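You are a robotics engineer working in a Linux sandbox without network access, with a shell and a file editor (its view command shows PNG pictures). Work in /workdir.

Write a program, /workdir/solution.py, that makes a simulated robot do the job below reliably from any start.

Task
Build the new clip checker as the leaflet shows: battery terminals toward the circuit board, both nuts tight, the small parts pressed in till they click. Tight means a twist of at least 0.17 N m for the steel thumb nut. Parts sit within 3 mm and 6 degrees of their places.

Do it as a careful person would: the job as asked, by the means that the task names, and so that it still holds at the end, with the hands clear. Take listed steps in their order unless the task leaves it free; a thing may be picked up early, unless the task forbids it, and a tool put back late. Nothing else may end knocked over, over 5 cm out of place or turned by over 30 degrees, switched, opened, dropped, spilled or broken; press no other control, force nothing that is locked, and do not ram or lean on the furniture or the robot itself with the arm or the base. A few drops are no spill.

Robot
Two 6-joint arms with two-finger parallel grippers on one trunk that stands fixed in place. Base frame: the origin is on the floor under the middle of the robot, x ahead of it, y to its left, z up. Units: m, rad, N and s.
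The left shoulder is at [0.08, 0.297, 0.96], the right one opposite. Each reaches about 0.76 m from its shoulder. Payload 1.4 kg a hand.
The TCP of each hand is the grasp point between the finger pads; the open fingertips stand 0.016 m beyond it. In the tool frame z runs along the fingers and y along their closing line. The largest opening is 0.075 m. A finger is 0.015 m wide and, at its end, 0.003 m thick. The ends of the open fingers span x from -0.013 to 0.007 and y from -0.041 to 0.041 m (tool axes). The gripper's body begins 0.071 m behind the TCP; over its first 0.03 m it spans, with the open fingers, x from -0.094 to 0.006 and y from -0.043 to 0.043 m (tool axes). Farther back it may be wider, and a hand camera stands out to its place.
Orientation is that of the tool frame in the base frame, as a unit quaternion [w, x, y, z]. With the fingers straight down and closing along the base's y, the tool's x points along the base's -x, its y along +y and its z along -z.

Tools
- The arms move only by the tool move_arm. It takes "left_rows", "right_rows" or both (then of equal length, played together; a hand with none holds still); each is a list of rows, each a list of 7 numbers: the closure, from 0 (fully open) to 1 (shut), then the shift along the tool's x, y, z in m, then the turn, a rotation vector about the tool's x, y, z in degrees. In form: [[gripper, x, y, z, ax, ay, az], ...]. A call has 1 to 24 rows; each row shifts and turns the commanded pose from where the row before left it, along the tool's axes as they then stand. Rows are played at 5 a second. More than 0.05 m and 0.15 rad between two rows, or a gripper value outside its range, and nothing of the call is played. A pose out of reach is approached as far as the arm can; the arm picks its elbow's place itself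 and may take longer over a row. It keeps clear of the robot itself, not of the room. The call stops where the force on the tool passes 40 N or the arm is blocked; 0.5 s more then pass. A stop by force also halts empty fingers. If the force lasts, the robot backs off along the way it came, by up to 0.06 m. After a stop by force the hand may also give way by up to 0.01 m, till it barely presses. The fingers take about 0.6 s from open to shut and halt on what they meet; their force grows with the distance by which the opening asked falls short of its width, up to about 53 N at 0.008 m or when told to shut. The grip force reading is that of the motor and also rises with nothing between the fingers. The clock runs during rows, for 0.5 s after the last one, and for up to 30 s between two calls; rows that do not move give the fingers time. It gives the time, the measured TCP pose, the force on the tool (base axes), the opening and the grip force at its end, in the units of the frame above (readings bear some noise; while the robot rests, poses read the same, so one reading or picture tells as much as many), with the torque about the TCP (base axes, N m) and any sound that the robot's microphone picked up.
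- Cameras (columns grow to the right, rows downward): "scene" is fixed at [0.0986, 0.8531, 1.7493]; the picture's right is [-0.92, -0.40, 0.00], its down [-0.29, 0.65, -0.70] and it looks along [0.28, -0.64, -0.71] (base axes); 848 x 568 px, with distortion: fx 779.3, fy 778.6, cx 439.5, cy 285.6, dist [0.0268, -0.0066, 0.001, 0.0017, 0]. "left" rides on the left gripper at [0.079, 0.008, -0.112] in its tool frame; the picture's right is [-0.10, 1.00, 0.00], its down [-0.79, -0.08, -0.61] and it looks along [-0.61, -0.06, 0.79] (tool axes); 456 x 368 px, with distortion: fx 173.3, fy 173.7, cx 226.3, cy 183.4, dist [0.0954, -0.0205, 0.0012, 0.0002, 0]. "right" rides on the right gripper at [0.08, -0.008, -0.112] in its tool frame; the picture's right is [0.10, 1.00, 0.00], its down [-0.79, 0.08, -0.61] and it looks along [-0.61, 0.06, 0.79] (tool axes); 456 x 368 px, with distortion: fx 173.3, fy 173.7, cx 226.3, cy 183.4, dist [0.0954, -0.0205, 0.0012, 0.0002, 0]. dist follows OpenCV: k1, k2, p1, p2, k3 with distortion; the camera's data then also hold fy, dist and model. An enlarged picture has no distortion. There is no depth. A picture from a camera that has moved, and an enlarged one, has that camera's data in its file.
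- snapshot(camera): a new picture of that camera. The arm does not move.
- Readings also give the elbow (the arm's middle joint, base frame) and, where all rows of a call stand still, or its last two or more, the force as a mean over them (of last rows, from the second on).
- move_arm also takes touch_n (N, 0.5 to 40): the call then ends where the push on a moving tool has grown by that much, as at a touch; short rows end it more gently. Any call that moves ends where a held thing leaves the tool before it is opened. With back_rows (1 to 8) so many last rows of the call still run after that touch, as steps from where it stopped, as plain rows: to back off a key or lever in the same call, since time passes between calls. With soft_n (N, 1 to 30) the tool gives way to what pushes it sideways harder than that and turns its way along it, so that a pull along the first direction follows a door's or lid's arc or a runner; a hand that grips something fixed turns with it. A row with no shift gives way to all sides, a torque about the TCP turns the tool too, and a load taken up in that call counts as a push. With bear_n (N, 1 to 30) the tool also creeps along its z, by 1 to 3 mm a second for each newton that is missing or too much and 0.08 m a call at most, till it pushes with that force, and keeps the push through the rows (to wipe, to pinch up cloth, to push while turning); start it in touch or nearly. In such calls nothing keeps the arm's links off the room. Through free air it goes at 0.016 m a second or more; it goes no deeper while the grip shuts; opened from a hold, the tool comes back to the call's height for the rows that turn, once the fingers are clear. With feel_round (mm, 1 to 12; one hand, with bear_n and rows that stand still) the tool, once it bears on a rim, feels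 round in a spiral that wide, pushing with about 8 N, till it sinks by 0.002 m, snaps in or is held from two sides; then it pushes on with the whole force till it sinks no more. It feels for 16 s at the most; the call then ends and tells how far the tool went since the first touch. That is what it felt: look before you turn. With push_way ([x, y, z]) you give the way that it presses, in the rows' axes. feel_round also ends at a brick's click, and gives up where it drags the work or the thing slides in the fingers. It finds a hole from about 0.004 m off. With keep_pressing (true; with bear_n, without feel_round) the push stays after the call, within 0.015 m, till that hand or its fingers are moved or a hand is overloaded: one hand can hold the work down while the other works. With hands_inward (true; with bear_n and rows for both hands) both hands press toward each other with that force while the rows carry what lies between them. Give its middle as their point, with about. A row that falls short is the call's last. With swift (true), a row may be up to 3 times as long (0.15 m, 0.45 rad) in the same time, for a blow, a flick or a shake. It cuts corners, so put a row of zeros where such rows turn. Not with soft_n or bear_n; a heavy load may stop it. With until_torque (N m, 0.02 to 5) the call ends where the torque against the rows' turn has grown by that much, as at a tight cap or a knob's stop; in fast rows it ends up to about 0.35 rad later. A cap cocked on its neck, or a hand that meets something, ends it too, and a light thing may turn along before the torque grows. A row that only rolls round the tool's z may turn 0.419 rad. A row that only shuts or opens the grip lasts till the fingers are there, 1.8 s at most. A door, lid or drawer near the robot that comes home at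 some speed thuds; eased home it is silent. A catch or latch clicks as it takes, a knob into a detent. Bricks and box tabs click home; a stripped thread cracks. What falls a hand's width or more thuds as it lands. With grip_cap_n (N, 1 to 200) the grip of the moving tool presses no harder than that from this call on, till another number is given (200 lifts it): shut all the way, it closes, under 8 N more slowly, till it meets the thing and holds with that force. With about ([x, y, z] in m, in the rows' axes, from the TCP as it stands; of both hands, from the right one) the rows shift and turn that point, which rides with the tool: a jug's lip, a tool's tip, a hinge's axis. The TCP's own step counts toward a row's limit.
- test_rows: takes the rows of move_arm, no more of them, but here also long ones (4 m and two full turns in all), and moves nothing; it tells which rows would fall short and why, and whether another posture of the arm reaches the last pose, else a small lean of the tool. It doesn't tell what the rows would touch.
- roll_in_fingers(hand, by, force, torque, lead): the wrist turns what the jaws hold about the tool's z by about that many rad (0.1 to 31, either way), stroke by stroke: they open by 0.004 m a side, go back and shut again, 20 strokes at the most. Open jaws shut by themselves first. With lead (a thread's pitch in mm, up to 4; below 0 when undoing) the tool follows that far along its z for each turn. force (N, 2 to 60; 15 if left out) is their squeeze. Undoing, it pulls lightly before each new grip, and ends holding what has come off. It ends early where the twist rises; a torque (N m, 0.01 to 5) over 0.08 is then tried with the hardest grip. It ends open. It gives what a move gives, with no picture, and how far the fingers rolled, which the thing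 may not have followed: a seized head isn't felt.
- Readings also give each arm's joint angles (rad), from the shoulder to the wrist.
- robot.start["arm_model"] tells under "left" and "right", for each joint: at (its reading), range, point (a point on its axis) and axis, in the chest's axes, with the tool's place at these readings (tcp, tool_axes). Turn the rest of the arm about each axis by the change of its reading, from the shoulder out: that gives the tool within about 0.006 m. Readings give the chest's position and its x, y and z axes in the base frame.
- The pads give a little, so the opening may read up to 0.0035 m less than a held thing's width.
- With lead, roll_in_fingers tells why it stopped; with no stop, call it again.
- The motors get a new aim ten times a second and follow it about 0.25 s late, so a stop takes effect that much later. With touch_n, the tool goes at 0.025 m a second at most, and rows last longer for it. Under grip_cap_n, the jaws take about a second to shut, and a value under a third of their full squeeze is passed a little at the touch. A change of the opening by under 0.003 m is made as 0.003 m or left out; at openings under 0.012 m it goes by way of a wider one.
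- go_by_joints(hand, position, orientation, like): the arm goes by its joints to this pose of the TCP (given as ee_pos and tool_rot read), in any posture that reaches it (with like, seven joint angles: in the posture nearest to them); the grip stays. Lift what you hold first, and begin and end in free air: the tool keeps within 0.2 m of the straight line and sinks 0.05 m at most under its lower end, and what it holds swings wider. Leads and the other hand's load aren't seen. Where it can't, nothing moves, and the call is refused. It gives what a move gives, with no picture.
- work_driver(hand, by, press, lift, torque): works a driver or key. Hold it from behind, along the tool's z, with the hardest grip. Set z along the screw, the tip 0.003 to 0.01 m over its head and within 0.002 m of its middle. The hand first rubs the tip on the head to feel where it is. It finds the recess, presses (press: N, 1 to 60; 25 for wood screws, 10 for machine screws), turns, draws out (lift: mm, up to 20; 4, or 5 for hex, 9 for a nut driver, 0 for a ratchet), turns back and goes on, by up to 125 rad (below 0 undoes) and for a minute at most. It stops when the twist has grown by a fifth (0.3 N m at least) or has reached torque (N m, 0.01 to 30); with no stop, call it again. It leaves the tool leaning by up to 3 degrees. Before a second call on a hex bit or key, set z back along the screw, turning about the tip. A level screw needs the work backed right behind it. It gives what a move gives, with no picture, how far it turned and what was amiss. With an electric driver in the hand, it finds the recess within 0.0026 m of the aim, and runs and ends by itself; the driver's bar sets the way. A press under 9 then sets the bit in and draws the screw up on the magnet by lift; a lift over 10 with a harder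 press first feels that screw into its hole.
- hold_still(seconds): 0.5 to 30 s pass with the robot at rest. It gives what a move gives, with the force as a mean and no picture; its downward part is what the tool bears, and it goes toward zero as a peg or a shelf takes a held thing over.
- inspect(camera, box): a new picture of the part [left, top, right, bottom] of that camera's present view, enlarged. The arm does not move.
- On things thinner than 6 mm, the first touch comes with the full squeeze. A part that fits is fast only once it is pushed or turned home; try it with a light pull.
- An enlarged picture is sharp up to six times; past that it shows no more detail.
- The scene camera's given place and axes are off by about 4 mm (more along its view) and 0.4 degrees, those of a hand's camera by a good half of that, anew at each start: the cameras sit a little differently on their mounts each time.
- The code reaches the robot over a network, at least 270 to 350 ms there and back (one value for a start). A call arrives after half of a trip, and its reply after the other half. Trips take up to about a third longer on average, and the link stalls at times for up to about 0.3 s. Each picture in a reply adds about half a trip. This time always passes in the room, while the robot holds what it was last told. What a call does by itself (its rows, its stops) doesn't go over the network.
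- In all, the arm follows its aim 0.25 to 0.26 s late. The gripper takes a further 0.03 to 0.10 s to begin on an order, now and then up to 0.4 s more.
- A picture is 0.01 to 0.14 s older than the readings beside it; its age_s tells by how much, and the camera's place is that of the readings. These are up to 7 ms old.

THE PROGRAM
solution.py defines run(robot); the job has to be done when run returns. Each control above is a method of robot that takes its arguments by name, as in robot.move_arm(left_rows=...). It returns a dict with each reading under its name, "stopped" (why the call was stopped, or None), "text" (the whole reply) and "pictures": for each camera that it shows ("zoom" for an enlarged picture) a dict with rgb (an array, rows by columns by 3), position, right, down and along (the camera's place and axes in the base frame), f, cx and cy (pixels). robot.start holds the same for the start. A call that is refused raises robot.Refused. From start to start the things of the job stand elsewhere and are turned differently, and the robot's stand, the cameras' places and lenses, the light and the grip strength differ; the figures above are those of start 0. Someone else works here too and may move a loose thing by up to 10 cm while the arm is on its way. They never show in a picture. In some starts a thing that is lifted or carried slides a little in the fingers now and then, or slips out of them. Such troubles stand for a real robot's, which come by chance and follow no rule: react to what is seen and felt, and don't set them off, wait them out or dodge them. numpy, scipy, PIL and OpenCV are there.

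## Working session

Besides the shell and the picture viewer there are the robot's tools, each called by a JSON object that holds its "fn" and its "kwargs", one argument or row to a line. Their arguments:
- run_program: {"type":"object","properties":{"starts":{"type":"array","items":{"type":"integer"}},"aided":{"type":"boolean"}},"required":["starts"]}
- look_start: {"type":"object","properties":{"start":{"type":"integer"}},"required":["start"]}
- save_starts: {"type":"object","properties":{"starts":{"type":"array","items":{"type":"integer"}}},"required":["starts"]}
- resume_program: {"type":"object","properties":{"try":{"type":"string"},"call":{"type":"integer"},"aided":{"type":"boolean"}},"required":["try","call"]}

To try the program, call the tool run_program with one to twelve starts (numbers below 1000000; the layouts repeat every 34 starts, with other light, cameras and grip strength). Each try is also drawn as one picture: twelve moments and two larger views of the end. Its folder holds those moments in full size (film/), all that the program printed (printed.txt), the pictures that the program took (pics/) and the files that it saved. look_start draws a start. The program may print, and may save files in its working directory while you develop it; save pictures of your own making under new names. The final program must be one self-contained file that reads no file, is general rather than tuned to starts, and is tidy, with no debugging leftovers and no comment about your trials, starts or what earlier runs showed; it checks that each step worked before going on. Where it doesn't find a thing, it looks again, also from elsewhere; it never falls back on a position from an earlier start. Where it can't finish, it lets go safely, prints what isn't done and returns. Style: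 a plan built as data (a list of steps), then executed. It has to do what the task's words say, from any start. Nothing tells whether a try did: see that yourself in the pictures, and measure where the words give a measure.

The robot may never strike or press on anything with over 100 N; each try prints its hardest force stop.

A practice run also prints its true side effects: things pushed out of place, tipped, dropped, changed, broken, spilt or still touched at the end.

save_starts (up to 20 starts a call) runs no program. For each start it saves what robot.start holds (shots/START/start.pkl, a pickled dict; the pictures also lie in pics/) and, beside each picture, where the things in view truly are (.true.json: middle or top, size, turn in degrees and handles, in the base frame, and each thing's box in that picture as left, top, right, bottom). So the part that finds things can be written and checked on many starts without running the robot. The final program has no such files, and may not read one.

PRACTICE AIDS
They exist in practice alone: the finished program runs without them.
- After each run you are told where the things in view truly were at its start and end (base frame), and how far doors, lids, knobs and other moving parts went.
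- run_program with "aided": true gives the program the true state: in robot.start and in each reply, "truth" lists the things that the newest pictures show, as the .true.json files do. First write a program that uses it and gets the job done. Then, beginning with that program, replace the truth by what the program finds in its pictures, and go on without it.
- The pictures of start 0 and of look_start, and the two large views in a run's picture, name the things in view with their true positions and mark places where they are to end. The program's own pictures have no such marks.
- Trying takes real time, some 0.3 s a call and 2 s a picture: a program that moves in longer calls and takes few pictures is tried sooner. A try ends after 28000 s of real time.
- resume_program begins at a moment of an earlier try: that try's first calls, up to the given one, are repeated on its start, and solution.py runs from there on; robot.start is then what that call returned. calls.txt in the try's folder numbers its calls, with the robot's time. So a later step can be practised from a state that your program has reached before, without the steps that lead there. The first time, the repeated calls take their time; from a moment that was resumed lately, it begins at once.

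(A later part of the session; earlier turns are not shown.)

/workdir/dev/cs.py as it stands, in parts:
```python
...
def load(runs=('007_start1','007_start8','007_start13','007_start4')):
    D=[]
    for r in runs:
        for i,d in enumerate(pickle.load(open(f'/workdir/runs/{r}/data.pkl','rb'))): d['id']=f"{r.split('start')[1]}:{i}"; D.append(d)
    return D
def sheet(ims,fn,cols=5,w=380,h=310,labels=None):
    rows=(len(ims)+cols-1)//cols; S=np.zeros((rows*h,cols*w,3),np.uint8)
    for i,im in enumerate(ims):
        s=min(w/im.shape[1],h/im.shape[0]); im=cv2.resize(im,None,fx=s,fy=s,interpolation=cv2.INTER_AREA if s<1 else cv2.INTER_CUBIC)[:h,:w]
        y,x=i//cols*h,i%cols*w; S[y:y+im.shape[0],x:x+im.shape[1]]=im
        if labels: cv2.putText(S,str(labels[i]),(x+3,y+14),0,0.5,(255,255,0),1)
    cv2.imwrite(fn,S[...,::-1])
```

```bash
cd /workdir/dev; cat src/g_finding.py x_survey.py devtools.py build.py m1.py tr.py
```

```text
# ---------------------------------------------------------------- Finding the case and the parts

class Finder(Mover):
    """Finds out where the case and the parts truly are."""

    def __init__(self, robot, bench):
        super().__init__(robot, bench)
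        self.white = {}

    def find_case(self, arm):
        """Looks over the table from above till the case shows."""
        for place in [(0.46, 0.05), (0.46, -0.08), (0.46, 0.2), (0.58, 0.05), (0.35, 0.05)]:
            heading = np.arctan2(place[1] - 0.3 * arm.side, place[0]) / DEG
            axes = leaning(heading, 22)
            eye = np.r_[place, MAT] + 0.38 * (leaning(heading, 32) @ -UP)
            arm.jump(np.clip(arm.joints_for(pose(axes, eye - axes @ arm.eye[:3, 3])), LOW + 0.05, HIGH - 0.05))
            self.active = arm
            picture = arm.picture(np.r_[place, MAT], 0.17)
            guesses = [pose(rot(2, yaw * DEG), (place[0] + x, place[1] + y, MAT))
                       for x, y, yaw in grid([-0.08, 0, 0.08], [-0.08, 0, 0.08], np.arange(0, 360, 6))]
            spread = deviation(15, 5)
            fit = locate(CASE, guesses, [picture], 0.05, spread, 12)[0]
            fit = polish(CASE, fit, [picture], spread, deviation(2, 2), 10)
            trace_fit('case', CASE, fit, [picture])  # dev
            if fit.share > 0.36 and fit.length > 900:
                heading = fit.pose[:3, 0]
                return pose(rot(2, np.arctan2(heading[1], heading[0])), np.r_[fit.pose[:2, 3], MAT])
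        raise Trouble('the case is nowhere to be seen')

    def calibration_postures(self, arm, count):
        """Postures that show the case and differ as much as they can, in the order of a short tour."""
        relief, middle = self.bench.relief(), self.bench.case[:3, 3] + 0.02 * UP
        towards = [unit(np.r_[x, y, 2.2]) for x, y in grid([-1, 0, 1], [-1, 0, 1])]
        q = np.concatenate([self.viewpoints(arm, relief, middle, distance, toward, (10, 17))[0]
                            for distance in (0.23, 0.3) for toward in towards])
        tools = arm.true_pose(q)
        q = q[(np.min(relief.room(arm, tools, WIDEST, relief.wide), 0) > 0.04) & (tools[:, 2, 3] > MAT + 0.085)
              & ((tools @ arm.eye)[:, 2, 3] > MAT + 0.18)]
        chosen = [arm.joints]
        for _ in range(count):
            chosen.append(q[np.argmax(norm((q[:, None] - chosen) * (2, 1, 1, 1, 2, 0.7), axis=2).min(1))])
        tour = [chosen.pop(0)]
        while chosen:
            tour.append(chosen.pop(np.argmin(abs(np.array(chosen) - tour[-1]).max(1))))
        return tour[1:]

    def calibrate(self, arm):
        """Learns how an arm's readings are off, from pictures of the case in many postures."""
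        bench, shots, sightings = self.bench, [], []
        anchored = bool(self.white)
        for q in self.calibration_postures(arm, 11):
            self.travel(arm, q)
            if not shots:
                arm.find_fingers()
            picture = arm.picture(bench.case[:3, 3] + 0.02 * UP, 0.13 if len(sightings) < 2 else 0.105)
            picture.hide_behind([(fingers(arm.opening), arm.pose)])
            shots.append((picture, arm.joints, arm.ordered - arm.joints, arm.opening))
            turns = [-4, -2, 0, 2, 4] if len(sightings) < 2 else [-1.5, 0, 1.5]
            guesses = [nudge(bench.case, np.r_[0, 0, 0, turn * DEG]) for turn in grid(turns, turns, turns)]
            spread = deviation(15, 5)
            fit = locate(CASE, guesses, [picture], 0.05, spread, 4)[0]
            fit = polish(CASE, fit, [picture], spread, deviation(1, 1.5), 8)
            if fit.share > 0.35:
                sightings.append((*shots[-1][1:3], picture.view @ fit.pose))
                bench.case = arm.calibrate(sightings, bench.case, anchored)
        for _ in range(2):
            sightings, tones = [], []
            for picture, q, lag, opening in shots:
                tool = arm.true_pose(q, lag)
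                picture.stand(tool @ arm.eye)
                picture.hide_behind([(fingers(opening), tool)])
                fit = refine(CASE, bench.case, [picture], deviation(5, 2), reaches=(5, 3, 3))
                fit = polish(CASE, fit, [picture], deviation(5, 2), deviation(0.7, 0.5), 2)
                if fit.share > 0.35:
                    sightings.append((q, lag, picture.view @ fit.pose))
                    tones.append(colour_of(picture, CASE, fit.pose, 70))
            if len(sightings) < 7:
                raise Trouble(f'the {arm.name} camera does not show the case well')
            bench.case = arm.calibrate(sightings, bench.case, anchored)
        self.white[arm] = np.median(tones, 0)
        trace('calibrated', arm.name, len(sightings), 'rms', arm.residual.std(0) * 1e3, 'faults', arm.faults * 1e3, 'mount', offset(arm.given_mount, arm.mount) * 1e3, 'case', bench.case[:3, 3] * 1e3, 'white', np.array(tones).round().tolist())  # dev

    def get_bearings(self):
        for arm in self.arms:
            arm.jump(self.waiting_joints(arm))
            arm.open_to(WIDEST)
        self.bench.case = self.find_case(self.arms[0])
        for arm in self.arms:
            self.calibrate(arm)

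    def survey_places(self):
        (u0, v0), (u1, v1) = WORK_AREA
        us, vs = np.linspace(u0, u1, 11)[1::2], np.linspace(v0, v1, 9)[1::2]
        return move(self.bench.case, np.array([(u, v, 0.005) for k, u in enumerate(us) for v in vs[::(-1) ** k]]))


def colour_of(picture, shape, T, percentile=50):
    """The colour that a picture shows within a shape's outline."""
    mask = np.zeros(picture.rgb.shape[:2], np.uint8)
    cv2.fillConvexPoly(mask, cv2.convexHull(picture.project(move(T, 0.8 * shape.points)).astype(np.int32)), 1)
    return np.percentile(picture.rgb[mask > 0], percentile, axis=0) if mask.any() else np.full(3, 128.0)
def run(robot):
    import traceback
    bench=Bench([]); F=Finder(robot,bench)
    try:
        F.get_bearings(); n=STATE['pics']
        for p in F.survey_places()[::-1]:
            try: F.view(p,0.083,0.26)
            except Trouble as e: trace('trouble',p,e)
        trace('done cpu',time.process_time())
        pickle.dump(dict(case=bench.case,first=n+1,last=STATE['pics'],white={a.name:w for a,w in F.white.items()},arms={a.name:(a.faults,a.mount) for a in F.arms}),open('survey.pkl','wb'))
    except Exception: trace(traceback.format_exc()); print('failed')
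"""hooks for lines tagged # dev"""
import os,pickle,time,numpy as np,cv2
np.set_printoptions(precision=2,suppress=True,linewidth=250)
STATE=dict(clock=0,calls=0,pics=0,fits=0,t0=time.time(),last=None)
def trace(*a):
    with open('log.txt','a') as f: print(f"[{STATE['clock']:.0f}s c{STATE['calls']}]",*[round(float(x),4) if isinstance(x,(float,np.floating)) else x for x in a],file=f)
def trace_call(arm,reply):
    STATE['clock']=reply['clock']; STATE['calls']+=1; STATE['last']=reply
    extra=[l for l in reply['text'].split('\n') if not l.startswith(('clock','left','right','chest'))]
    if extra or reply['stopped']: trace('  TEXT',extra,reply['stopped'])
def trace_picture(arm,p):
    STATE['pics']+=1; STATE['calls']+=1; p.number=STATE['pics']; p.arm=arm.name
    os.makedirs('seen',exist_ok=True)
    pickle.dump(dict(rgb=p.rgb,f=p.f,centre=p.centre,camera=p.camera,tool=arm.pose,opening=arm.opening,arm=arm.name),open(f'seen/{p.number}.pkl','wb'))
def overlay(p,items,s=1.5,pad=45):
    im=cv2.resize((255*(p.rgb/255.)**0.7).astype(np.uint8),None,fx=s,fy=s,interpolation=cv2.INTER_CUBIC); allpx=[]
    for k,(sh,T) in enumerate(items):
        px=p.outline(sh,T,4.0)[1]; allpx.append(px)
        for x,y in ((px+0.5)*s-0.5).round().astype(int): im[y:y+2,x:x+2]=[(255,0,255),(255,255,0),(0,255,0)][k%3]
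    px=np.concatenate(allpx)*s
    if pad and len(px):
        lo=np.maximum(px.min(0)-pad*s,0).astype(int); hi=(px.max(0)+pad*s).astype(int); im=im[lo[1]:hi[1],lo[0]:hi[0]]
    return im
def trace_fit(tag,shape,fit,pictures,*more):
    STATE['fits']+=1; os.makedirs('fits',exist_ok=True); T=fit.pose
    trace(f"fit{STATE['fits']}",tag,'pics',[p.number for p in pictures],f'share {fit.share:.2f} len {fit.length:.0f} at',(T[:3,3]*1e3).round(1),f'tilt {np.degrees(np.arccos(np.clip(T[2,2],-1,1))):.1f}',*more)
    for k,p in enumerate(pictures): cv2.imwrite(f"fits/{STATE['fits']}_{k}.jpg",overlay(p,[(shape,T)])[...,::-1],[1,93])
import sys,glob,re
"""build.py [final | tail.py]"""
arg=sys.argv[1] if len(sys.argv)>1 else ''
src='\n\n'.join(open(f).read().strip('\n')+'\n' for f in sorted(glob.glob('/workdir/dev/src/*.py')))
if arg=='final': src=''.join(l for l in src.splitlines(True) if not l.rstrip().endswith('# dev'))
else:
    src=src.replace("\nMM = 1e-3","\nimport sys; sys.path.insert(0, '/workdir/dev')\nfrom devtools import *\nMM = 1e-3",1)
    open('/workdir/dev/sol.py','w').write(src)
    if arg and arg!='lib': src+='\n\n'+open(arg).read()
compile(src,'solution.py','exec')
if arg!='lib': open('/workdir/solution.py','w').write(src)
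print(len(src.splitlines()),'lines')
import os,sys,time; os.makedirs('/tmp/m',exist_ok=True); os.chdir('/tmp/m'); sys.path.insert(0,'/workdir/dev')
from mock import Mock; import tr
from sol import *
def inspect(self,camera,box):
    d=dict(self.start['pictures'][camera]); C=self.T[camera]@self.mounts[camera]; d.update(position=C[:3,3],right=C[:3,0],down=C[:3,1],along=C[:3,2]); return dict(pictures=dict(zoom=d))
Mock.inspect=inspect
def setup(st):
    m=Mock(st); m.mounts={h:inv(m.T[h])@camera_pose(m.start['pictures'][h]) for h in m.T}; b=Bench([],pose(rot(2,-np.pi/2),[*tr.case_xy(tr.things(st)),MAT])); return m,b
if __name__=='__main__':
  for st in (6,16,12):
    m,b=setup(st); F=Finder(m,b); t=time.time()
    for a in F.arms: a.jump(F.waiting_joints(a))
    for a in F.arms:
        for q in F.calibration_postures(a,11): F.travel(a,q)
    print(st,'cal rows',m.rows,time.time()-t); out=[]
    for p in F.survey_places()[::-1]:
        pic=F.view(p,0.083,0.26); out.append(F.active.name[0]+str(round(np.degrees(np.arccos(unit(pic.camera[:3,3]-p)[2])))))
    print(' '.join(out),m.rows,time.time()-t)
import json,glob
def things(i):
    out=[]
    for c in ('scene','left','right'):
        for t in json.load(open(f'/workdir/shots/{i}/pics/000_{c}.true.json'))['things']:
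            if not any(o['name']==t['name'] and o['centre']==t['centre'] for o in out): out.append(t)
    return out

OFF={'checker case':(0,0),'assembly board':(0.045,0),'folded blue t-shirt':(0.06,0.379),'folded green t-shirt':(0.054,0.374),'orange t-shirt':(0.047,-0.371)}
def case_xy(th):
    for t in th:
        if t['name'] in OFF:
            x,y=t['centre'][0]+OFF[t['name']][0],t['centre'][1]+OFF[t['name']][1]
            return round(round((x-0.457)/0.05)*0.05+0.457,3),round(round((y-0.03)/0.05)*0.05+0.03,3)
PARTS=['ballast block','block battery','circuit board','checker panel','plug-in relay','buzzer','test nest','rocker unit','test key top','orange lamp lens','green lamp lens','red lamp lens','steel thumb nut']
def parts(i): return [t for t in things(i) if t['name'] in PARTS]
def start_no():
    import os
    return int(os.getcwd().split('start')[-1])
```

```bash
cd /workdir/dev; python3 build.py x_survey.py; cat mock.py; cat cs.py
```

```text
1006 lines
import sys,pickle,os,runpy; sys.path.insert(0,'/workdir/dev')
from kin import *
class Mock:
    class Refused(Exception): pass
    def __init__(s,i):
        s.start=pickle.load(open(f'/workdir/shots/{i}/start.pkl','rb')); s.T={h:read_pose(s.start,h) for h in SIDE}; s.n=0; s.rows=0; s.pics=0; s.g={h:0 for h in SIDE}
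    def reply(s):
        s.n+=1; r=dict(s.start,pictures={})
        for h in SIDE:
            x,y,z,w=Rotation.from_matrix(s.T[h][:3,:3]).as_quat(); r[h+'_ee_pos']=list(s.T[h][:3,3]); r[h+'_tool_rot']=[w,x,y,z]
            q,m=ik(h,s.T[h]); r[h+'_joint angles']=list(np.insert(q,2,0)); r[h+'_gripper_width']=0.075*(1-s.g[h])
        return r
    def go_by_joints(s,hand,position,orientation,**k):
        w,x,y,z=orientation; s.T[hand]=pose(Rotation.from_quat([x,y,z,w]).as_matrix(),position); assert ik(hand,s.T[hand])[1]>0; return s.reply()
    def move_arm(s,**k):
        for h in SIDE:
            rows=k.get(h+'_rows',[]); assert len(rows)<=24
            for r in rows:
                assert np.linalg.norm(r[1:4])<=0.05 and np.radians(np.linalg.norm(r[4:]))<=0.15,r
                s.T[h]=s.T[h]@pose(expm(np.radians(r[4:])),r[1:4]); s.rows+=1; s.g[h]=r[0]
                if ik(h,s.T[h])[1]<-0.02: print('unreachable',h,s.T[h][:3,3],ik(h,s.T[h])[0])
        return s.reply()
    def hold_still(s,seconds): return s.reply()
    def inspect(s,camera,box): s.pics+=1; return dict(pictures={'zoom':s.start['pictures'][camera]})
    def snapshot(s,camera): s.pics+=1; return dict(pictures={camera:s.start['pictures'][camera]})
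if __name__=='__main__':
    for i in sys.argv[1:]:
        os.makedirs(f'/tmp/mock_start{i}',exist_ok=True); os.chdir(f'/tmp/mock_start{i}')
        m=Mock(int(i)); runpy.run_path('/workdir/solution.py')['run'](m); print(i,'calls',m.n,'rows',m.rows,'pics',m.pics)
import pickle,sys,numpy as np,cv2
def load(runs=('007_start1','007_start8','007_start13','007_start4')):
    D=[]
    for r in runs:
        for i,d in enumerate(pickle.load(open(f'/workdir/runs/{r}/data.pkl','rb'))): d['id']=f"{r.split('start')[1]}:{i}"; D.append(d)
    return D
def sheet(ims,fn,cols=5,w=380,h=310,labels=None):
    rows=(len(ims)+cols-1)//cols; S=np.zeros((rows*h,cols*w,3),np.uint8)
    for i,im in enumerate(ims):
        s=min(w/im.shape[1],h/im.shape[0]); im=cv2.resize(im,None,fx=s,fy=s,interpolation=cv2.INTER_AREA if s<1 else cv2.INTER_CUBIC)[:h,:w]
        y,x=i//cols*h,i%cols*w; S[y:y+im.shape[0],x:x+im.shape[1]]=im
        if labels: cv2.putText(S,str(labels[i]),(x+3,y+14),0,0.5,(255,255,0),1)
    cv2.imwrite(fn,S[...,::-1])
```

{"fn": "run_program", "kwargs": {
  "starts": [6,13]
}}

```text
start 6: the program ran to its end; ended at 166 s after 95 calls; force stops 0; side effects: none; picture: runs/010_start6/film.png
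truly, at the start (base frame, m): ballast block middle [0.669, 0.106, 0.756], turned 137.0 degrees; block battery middle [0.463, -0.118, 0.758], turned -62.0 degrees; circuit board middle [0.683, -0.007, 0.757], turned 109.0 degrees; checker panel middle [0.587, 0.278, 0.757], turned 163.0 degrees; plug-in relay middle [0.597, -0.153, 0.759], turned -167.0 degrees; buzzer middle [0.342, -0.172, 0.748], turned -12.0 degrees; test nest middle [0.463, 0.037, 0.761], turned -151.0 degrees; rocker unit middle [0.548, -0.138, 0.759], turned -95.0 degrees; test key top middle [0.378, 0.06, 0.758], turned -18.0 degrees; orange lamp lens middle [0.34, 0.051, 0.747], turned 139.0 degrees; green lamp lens middle [0.379, 0.295, 0.757], turned 158.0 degrees; red lamp lens middle [0.382, -0.029, 0.757], turned 75.0 degrees; steel thumb nut middle [0.394, 0.342, 0.751], turned 7.0 degrees; steel thumb nut middle [0.455, 0.085, 0.757], turned 19.0 degrees; folded blue t-shirt middle [0.497, -0.299, 0.77], turned -89.0 degrees; folded green t-shirt middle [0.503, -0.293, 0.75], turned -91.0 degrees
truly, at the end (base frame, m): ballast block middle [0.669, 0.106, 0.756], turned 137.0 degrees; block battery middle [0.463, -0.118, 0.758], turned -62.0 degrees; circuit board middle [0.683, -0.007, 0.757], turned 109.0 degrees; checker panel middle [0.587, 0.278, 0.757], turned 163.0 degrees; plug-in relay middle [0.597, -0.153, 0.759], turned -167.0 degrees; buzzer middle [0.342, -0.172, 0.748], turned -12.0 degrees; test nest middle [0.463, 0.037, 0.761], turned -151.0 degrees; rocker unit middle [0.548, -0.138, 0.759], turned -95.0 degrees; test key top middle [0.378, 0.06, 0.758], turned -18.0 degrees; orange lamp lens middle [0.34, 0.051, 0.747], turned 139.0 degrees; green lamp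 lens middle [0.379, 0.295, 0.757], turned 158.0 degrees; red lamp lens middle [0.382, -0.029, 0.757], turned 75.0 degrees; steel thumb nut middle [0.394, 0.342, 0.751], turned 7.0 degrees; steel thumb nut middle [0.455, 0.085, 0.757], turned 19.0 degrees; orange t-shirt middle [0.51, 0.451, 0.77], its own corners (two of the hem, then the upper outer ends) [[0.457, 0.433, 0.741], [0.469, 0.496, 0.741], [0.498, 0.548, 0.741], [0.556, 0.43, 0.745]], the middle of its top edge [0.5, 0.504, 0.771], 21% lying open; assembly board middle [0.512, 0.08, 0.751], turned -90.0 degrees
truly, parts that move: sample box right lid wing turns from 90 (shut) to 0 (open) degrees: 0 at the start, 0 to 0 on the way, 0 at the end

start 13: the program ran to its end; ended at 175 s after 94 calls; force stops 0; side effects: none; picture: runs/010_start13/film.png
truly, at the start (base frame, m): ballast block middle [0.256, 0.064, 0.758], turned 23.0 degrees; block battery middle [0.227, -0.079, 0.758], turned -18.0 degrees; circuit board middle [0.447, -0.058, 0.759], turned -90.0 degrees; checker panel middle [0.506, 0.269, 0.757], turned -26.0 degrees; plug-in relay middle [0.534, -0.013, 0.747], turned -6.0 degrees; buzzer middle [0.191, -0.031, 0.748], turned -124.0 degrees; test nest middle [0.301, 0.008, 0.761], turned -45.0 degrees; rocker unit middle [0.285, 0.247, 0.759], turned -144.0 degrees; test key top middle [0.549, 0.148, 0.748], turned -169.0 degrees; orange lamp lens middle [0.308, 0.072, 0.757], turned -160.0 degrees; green lamp lens middle [0.222, 0.162, 0.757], turned 151.0 degrees; red lamp lens middle [0.306, 0.141, 0.757], turned -98.0 degrees; steel thumb nut middle [0.244, 0.222, 0.757], turned 176.0 degrees; steel thumb nut middle [0.313, 0.188, 0.757],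 turned -116.0 degrees; assembly board middle [0.362, 0.08, 0.751], turned -90.0 degrees; orange t-shirt middle [0.361, 0.451, 0.77], its own corners (two of the hem, then the upper outer ends) [[0.307, 0.433, 0.741], [0.319, 0.496, 0.741], [0.348, 0.547, 0.741], [0.407, 0.429, 0.745]], the middle of its top edge [0.35, 0.504, 0.771], 21% lying open
truly, at the end (base frame, m): ballast block middle [0.256, 0.064, 0.758], turned 23.0 degrees; block battery middle [0.227, -0.079, 0.758], turned -18.0 degrees; circuit board middle [0.447, -0.058, 0.759], turned -90.0 degrees; checker panel middle [0.506, 0.269, 0.757], turned -26.0 degrees; plug-in relay middle [0.534, -0.013, 0.747], turned -6.0 degrees; buzzer middle [0.191, -0.031, 0.748], turned -124.0 degrees; test nest middle [0.301, 0.008, 0.761], turned -45.0 degrees; rocker unit middle [0.285, 0.247, 0.759], turned -144.0 degrees; orange lamp lens middle [0.308, 0.072, 0.757], turned -160.0 degrees; green lamp lens middle [0.222, 0.162, 0.757], turned 151.0 degrees; red lamp lens middle [0.306, 0.141, 0.757], turned -98.0 degrees; steel thumb nut middle [0.244, 0.222, 0.757], turned 176.0 degrees; steel thumb nut middle [0.313, 0.188, 0.757], turned -116.0 degrees; orange t-shirt middle [0.361, 0.451, 0.77], its own corners (two of the hem, then the upper outer ends) [[0.307, 0.433, 0.741], [0.319, 0.496, 0.741], [0.348, 0.547, 0.741], [0.407, 0.429, 0.745]], the middle of its top edge [0.35, 0.504, 0.771], 21% lying open; assembly board middle [0.362, 0.08, 0.751], turned -90.0 degrees; checker case middle [0.407, 0.08, 0.777], turned -90.0 degrees
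truly, parts that move: sample box lid flap turns from 90 (shut) to 0 (open) degrees: 0 at the start, 0 to 0 on the way, 0 at the end
```

```bash
cd /workdir/runs; cut -c1-700 010_start6/log.txt; cut -c1-700 010_start13/log.txt; ls 010_start6 010_start6/fits; du -sh 010_start6; df -h /workdir | tail -1
```

```text
[0s c1] fit1 case pics [1] share 0.56 len 3252 at [554.4  90.6 745.5] tilt 2.3
[10s c3] fit2 fingers pics [2] share 0.82 len 318 at [479.7 170.6 921.6] tilt 134.5
[53s c25] calibrated left 11 rms [0.54 0.32 0.49 2.17 2.45 1.17] faults [ -0.46  -1.49   7.31 -43.54  -9.28  -8.48   0.     8.85 -19.5  116.09  10.     0.    -0.71  -0.51  -1.03  -0.27  -0.05  -0.34   0.     0.     3.7   -1.86  -0.02   2.75   0.4   -2.16   0.18] mount [ 3.71  0.12  0.55  0.9   1.1  -2.28] case [567.64  77.07 749.7 ] white [[148.0, 147.0, 154.0], [121.0, 120.0, 122.0], [145.0, 144.0, 148.0], [151.0, 150.0, 154.0], [109.0, 109.0, 111.0], [138.0, 138.0, 141.0], [132.0, 131.0, 133.0], [145.0, 144.0, 147.0], [116.0, 116.0, 117.0], [117.0, 117.0, 122.0], [139.0, 138.0, 141.0]]
[65s c28] fit3 fingers pics [14] share 0.75 len 303 at [529.3 -26.6 925.9] tilt 136.1
[104s c50] calibrated right 11 rms [1.   0.76 1.1  3.05 4.13 1.8 ] faults [-10.17   6.9    5.6   27.34   4.29  13.74   0.     8.25 -21.29   7.    87.46  -0.    -0.76  -1.35   0.58   0.3    0.5   -0.68  11.77  -2.3    0.75  -0.57   1.64   0.8   -1.05  -0.61   0.08] mount [ 0.07 -2.53  4.46  4.02  3.59 -0.98] case [567.64  77.07 749.7 ] white [[125.0, 129.0, 124.0], [121.0, 125.0, 120.0], [87.0, 90.0, 86.0], [127.0, 130.0, 125.0], [102.0, 105.0, 100.0], [129.0, 132.0, 127.0], [132.0, 136.0, 131.0], [136.0, 140.0, 134.0], [99.0, 101.0, 96.0], [137.0, 141.0, 136.0], [97.0, 99.0, 92.0]]
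[166s c92] done cpu 26.3849
[0s c1] fit1 case pics [1] share 0.59 len 4070 at [416.4  59.  762.4] tilt 3.7
[11s c3] fit2 fingers pics [2] share 0.83 len 315 at [450.3 116.2 940.7] tilt 154.8
[55s c24] calibrated left 11 rms [0.67 0.5  0.8  2.75 3.13 1.95] faults [-2.74  2.71  2.4  60.25  6.43 30.36  0.    4.79  6.7  80.59 27.35  0.    0.08  0.82  0.93  0.91  0.18 -0.26  0.    0.   -1.77 -0.31 -1.22  1.89  1.16 -2.11 -0.47] mount [-0.86  2.34  1.85 -3.11  0.58  0.05] case [391.09  77.68 749.7 ] white [[184.0, 187.0, 179.0], [138.0, 140.0, 132.0], [193.0, 196.0, 189.0], [197.0, 200.0, 191.0], [181.0, 184.0, 176.0], [154.0, 159.0, 156.0], [167.0, 170.0, 162.0], [140.0, 144.0, 137.0], [199.0, 202.0, 195.0], [169.0, 171.0, 164.0], [138.0, 142.0, 135.0]]
[72s c28] fit3 fingers pics [14] share 0.69 len 307 at [365.6  19.  936.5] tilt 155.5
[112s c49] calibrated right 11 rms [0.52 0.32 0.64 2.34 2.7  2.31] faults [ -8.81 -10.12  -8.55 -15.71  27.23  21.29   0.    38.43  12.2  102.75  85.19   0.    -0.98  -0.58  -0.24   0.47   1.05  -0.1  -25.53   3.53  -2.69  -1.2   -0.4   -0.82  -4.5   -2.93   0.48] mount [ 0.67  0.09  0.94  0.09  2.92 -1.55] case [391.09  77.68 749.7 ] white [[156.0, 157.0, 146.0], [129.0, 131.0, 123.0], [136.0, 139.0, 134.0], [163.0, 164.0, 154.0], [138.0, 139.0, 130.0], [138.0, 139.0, 129.0], [113.0, 114.0, 105.0], [137.0, 138.0, 129.0], [153.0, 154.0, 144.0], [141.0, 143.0, 134.0], [114.0, 115.0, 108.0]]
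[174s c91] done cpu 27.8327
010_start6:
calls.txt
film
film.png
fits
log.txt
pics
printed.txt
seen
solution.py
survey.pkl

010_start6/fits:
1_0.jpg
2_0.jpg
3_0.jpg
38M	010_start6
/dev/vda        252G  2.5G   79G   4% /
```

View /workdir/runs/010_start6/film.png

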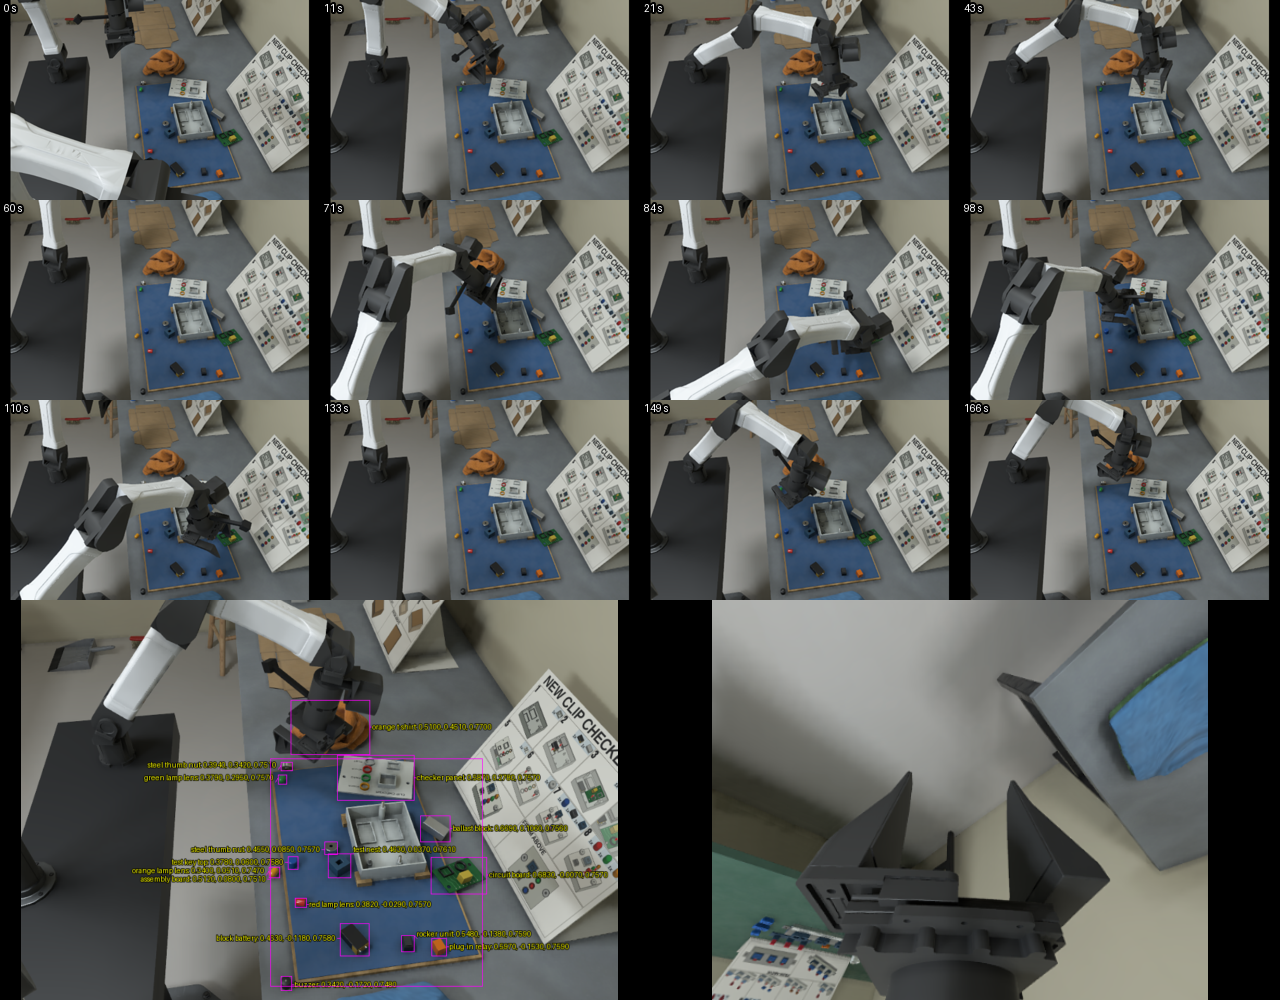

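```bash
cd /workdir/dev; cat > t20.py <<'E'
import pickle,sys,numpy as np,cv2
from cs import sheet
r=sys.argv[1]; S=pickle.load(open(f'/workdir/runs/{r}/survey.pkl','rb'))
ims=[pickle.load(open(f'/workdir/runs/{r}/seen/{n}.pkl','rb')) for n in range(S['first'],S['last']+1)]
sheet([d['rgb'] for d in ims],'v.png',5,380,310,[f"{i} {d['arm']} f{d['f']:.0f}" for i,d in enumerate(ims)])
E
python3 t20.py 010_start6
```

```text
(no output)
```

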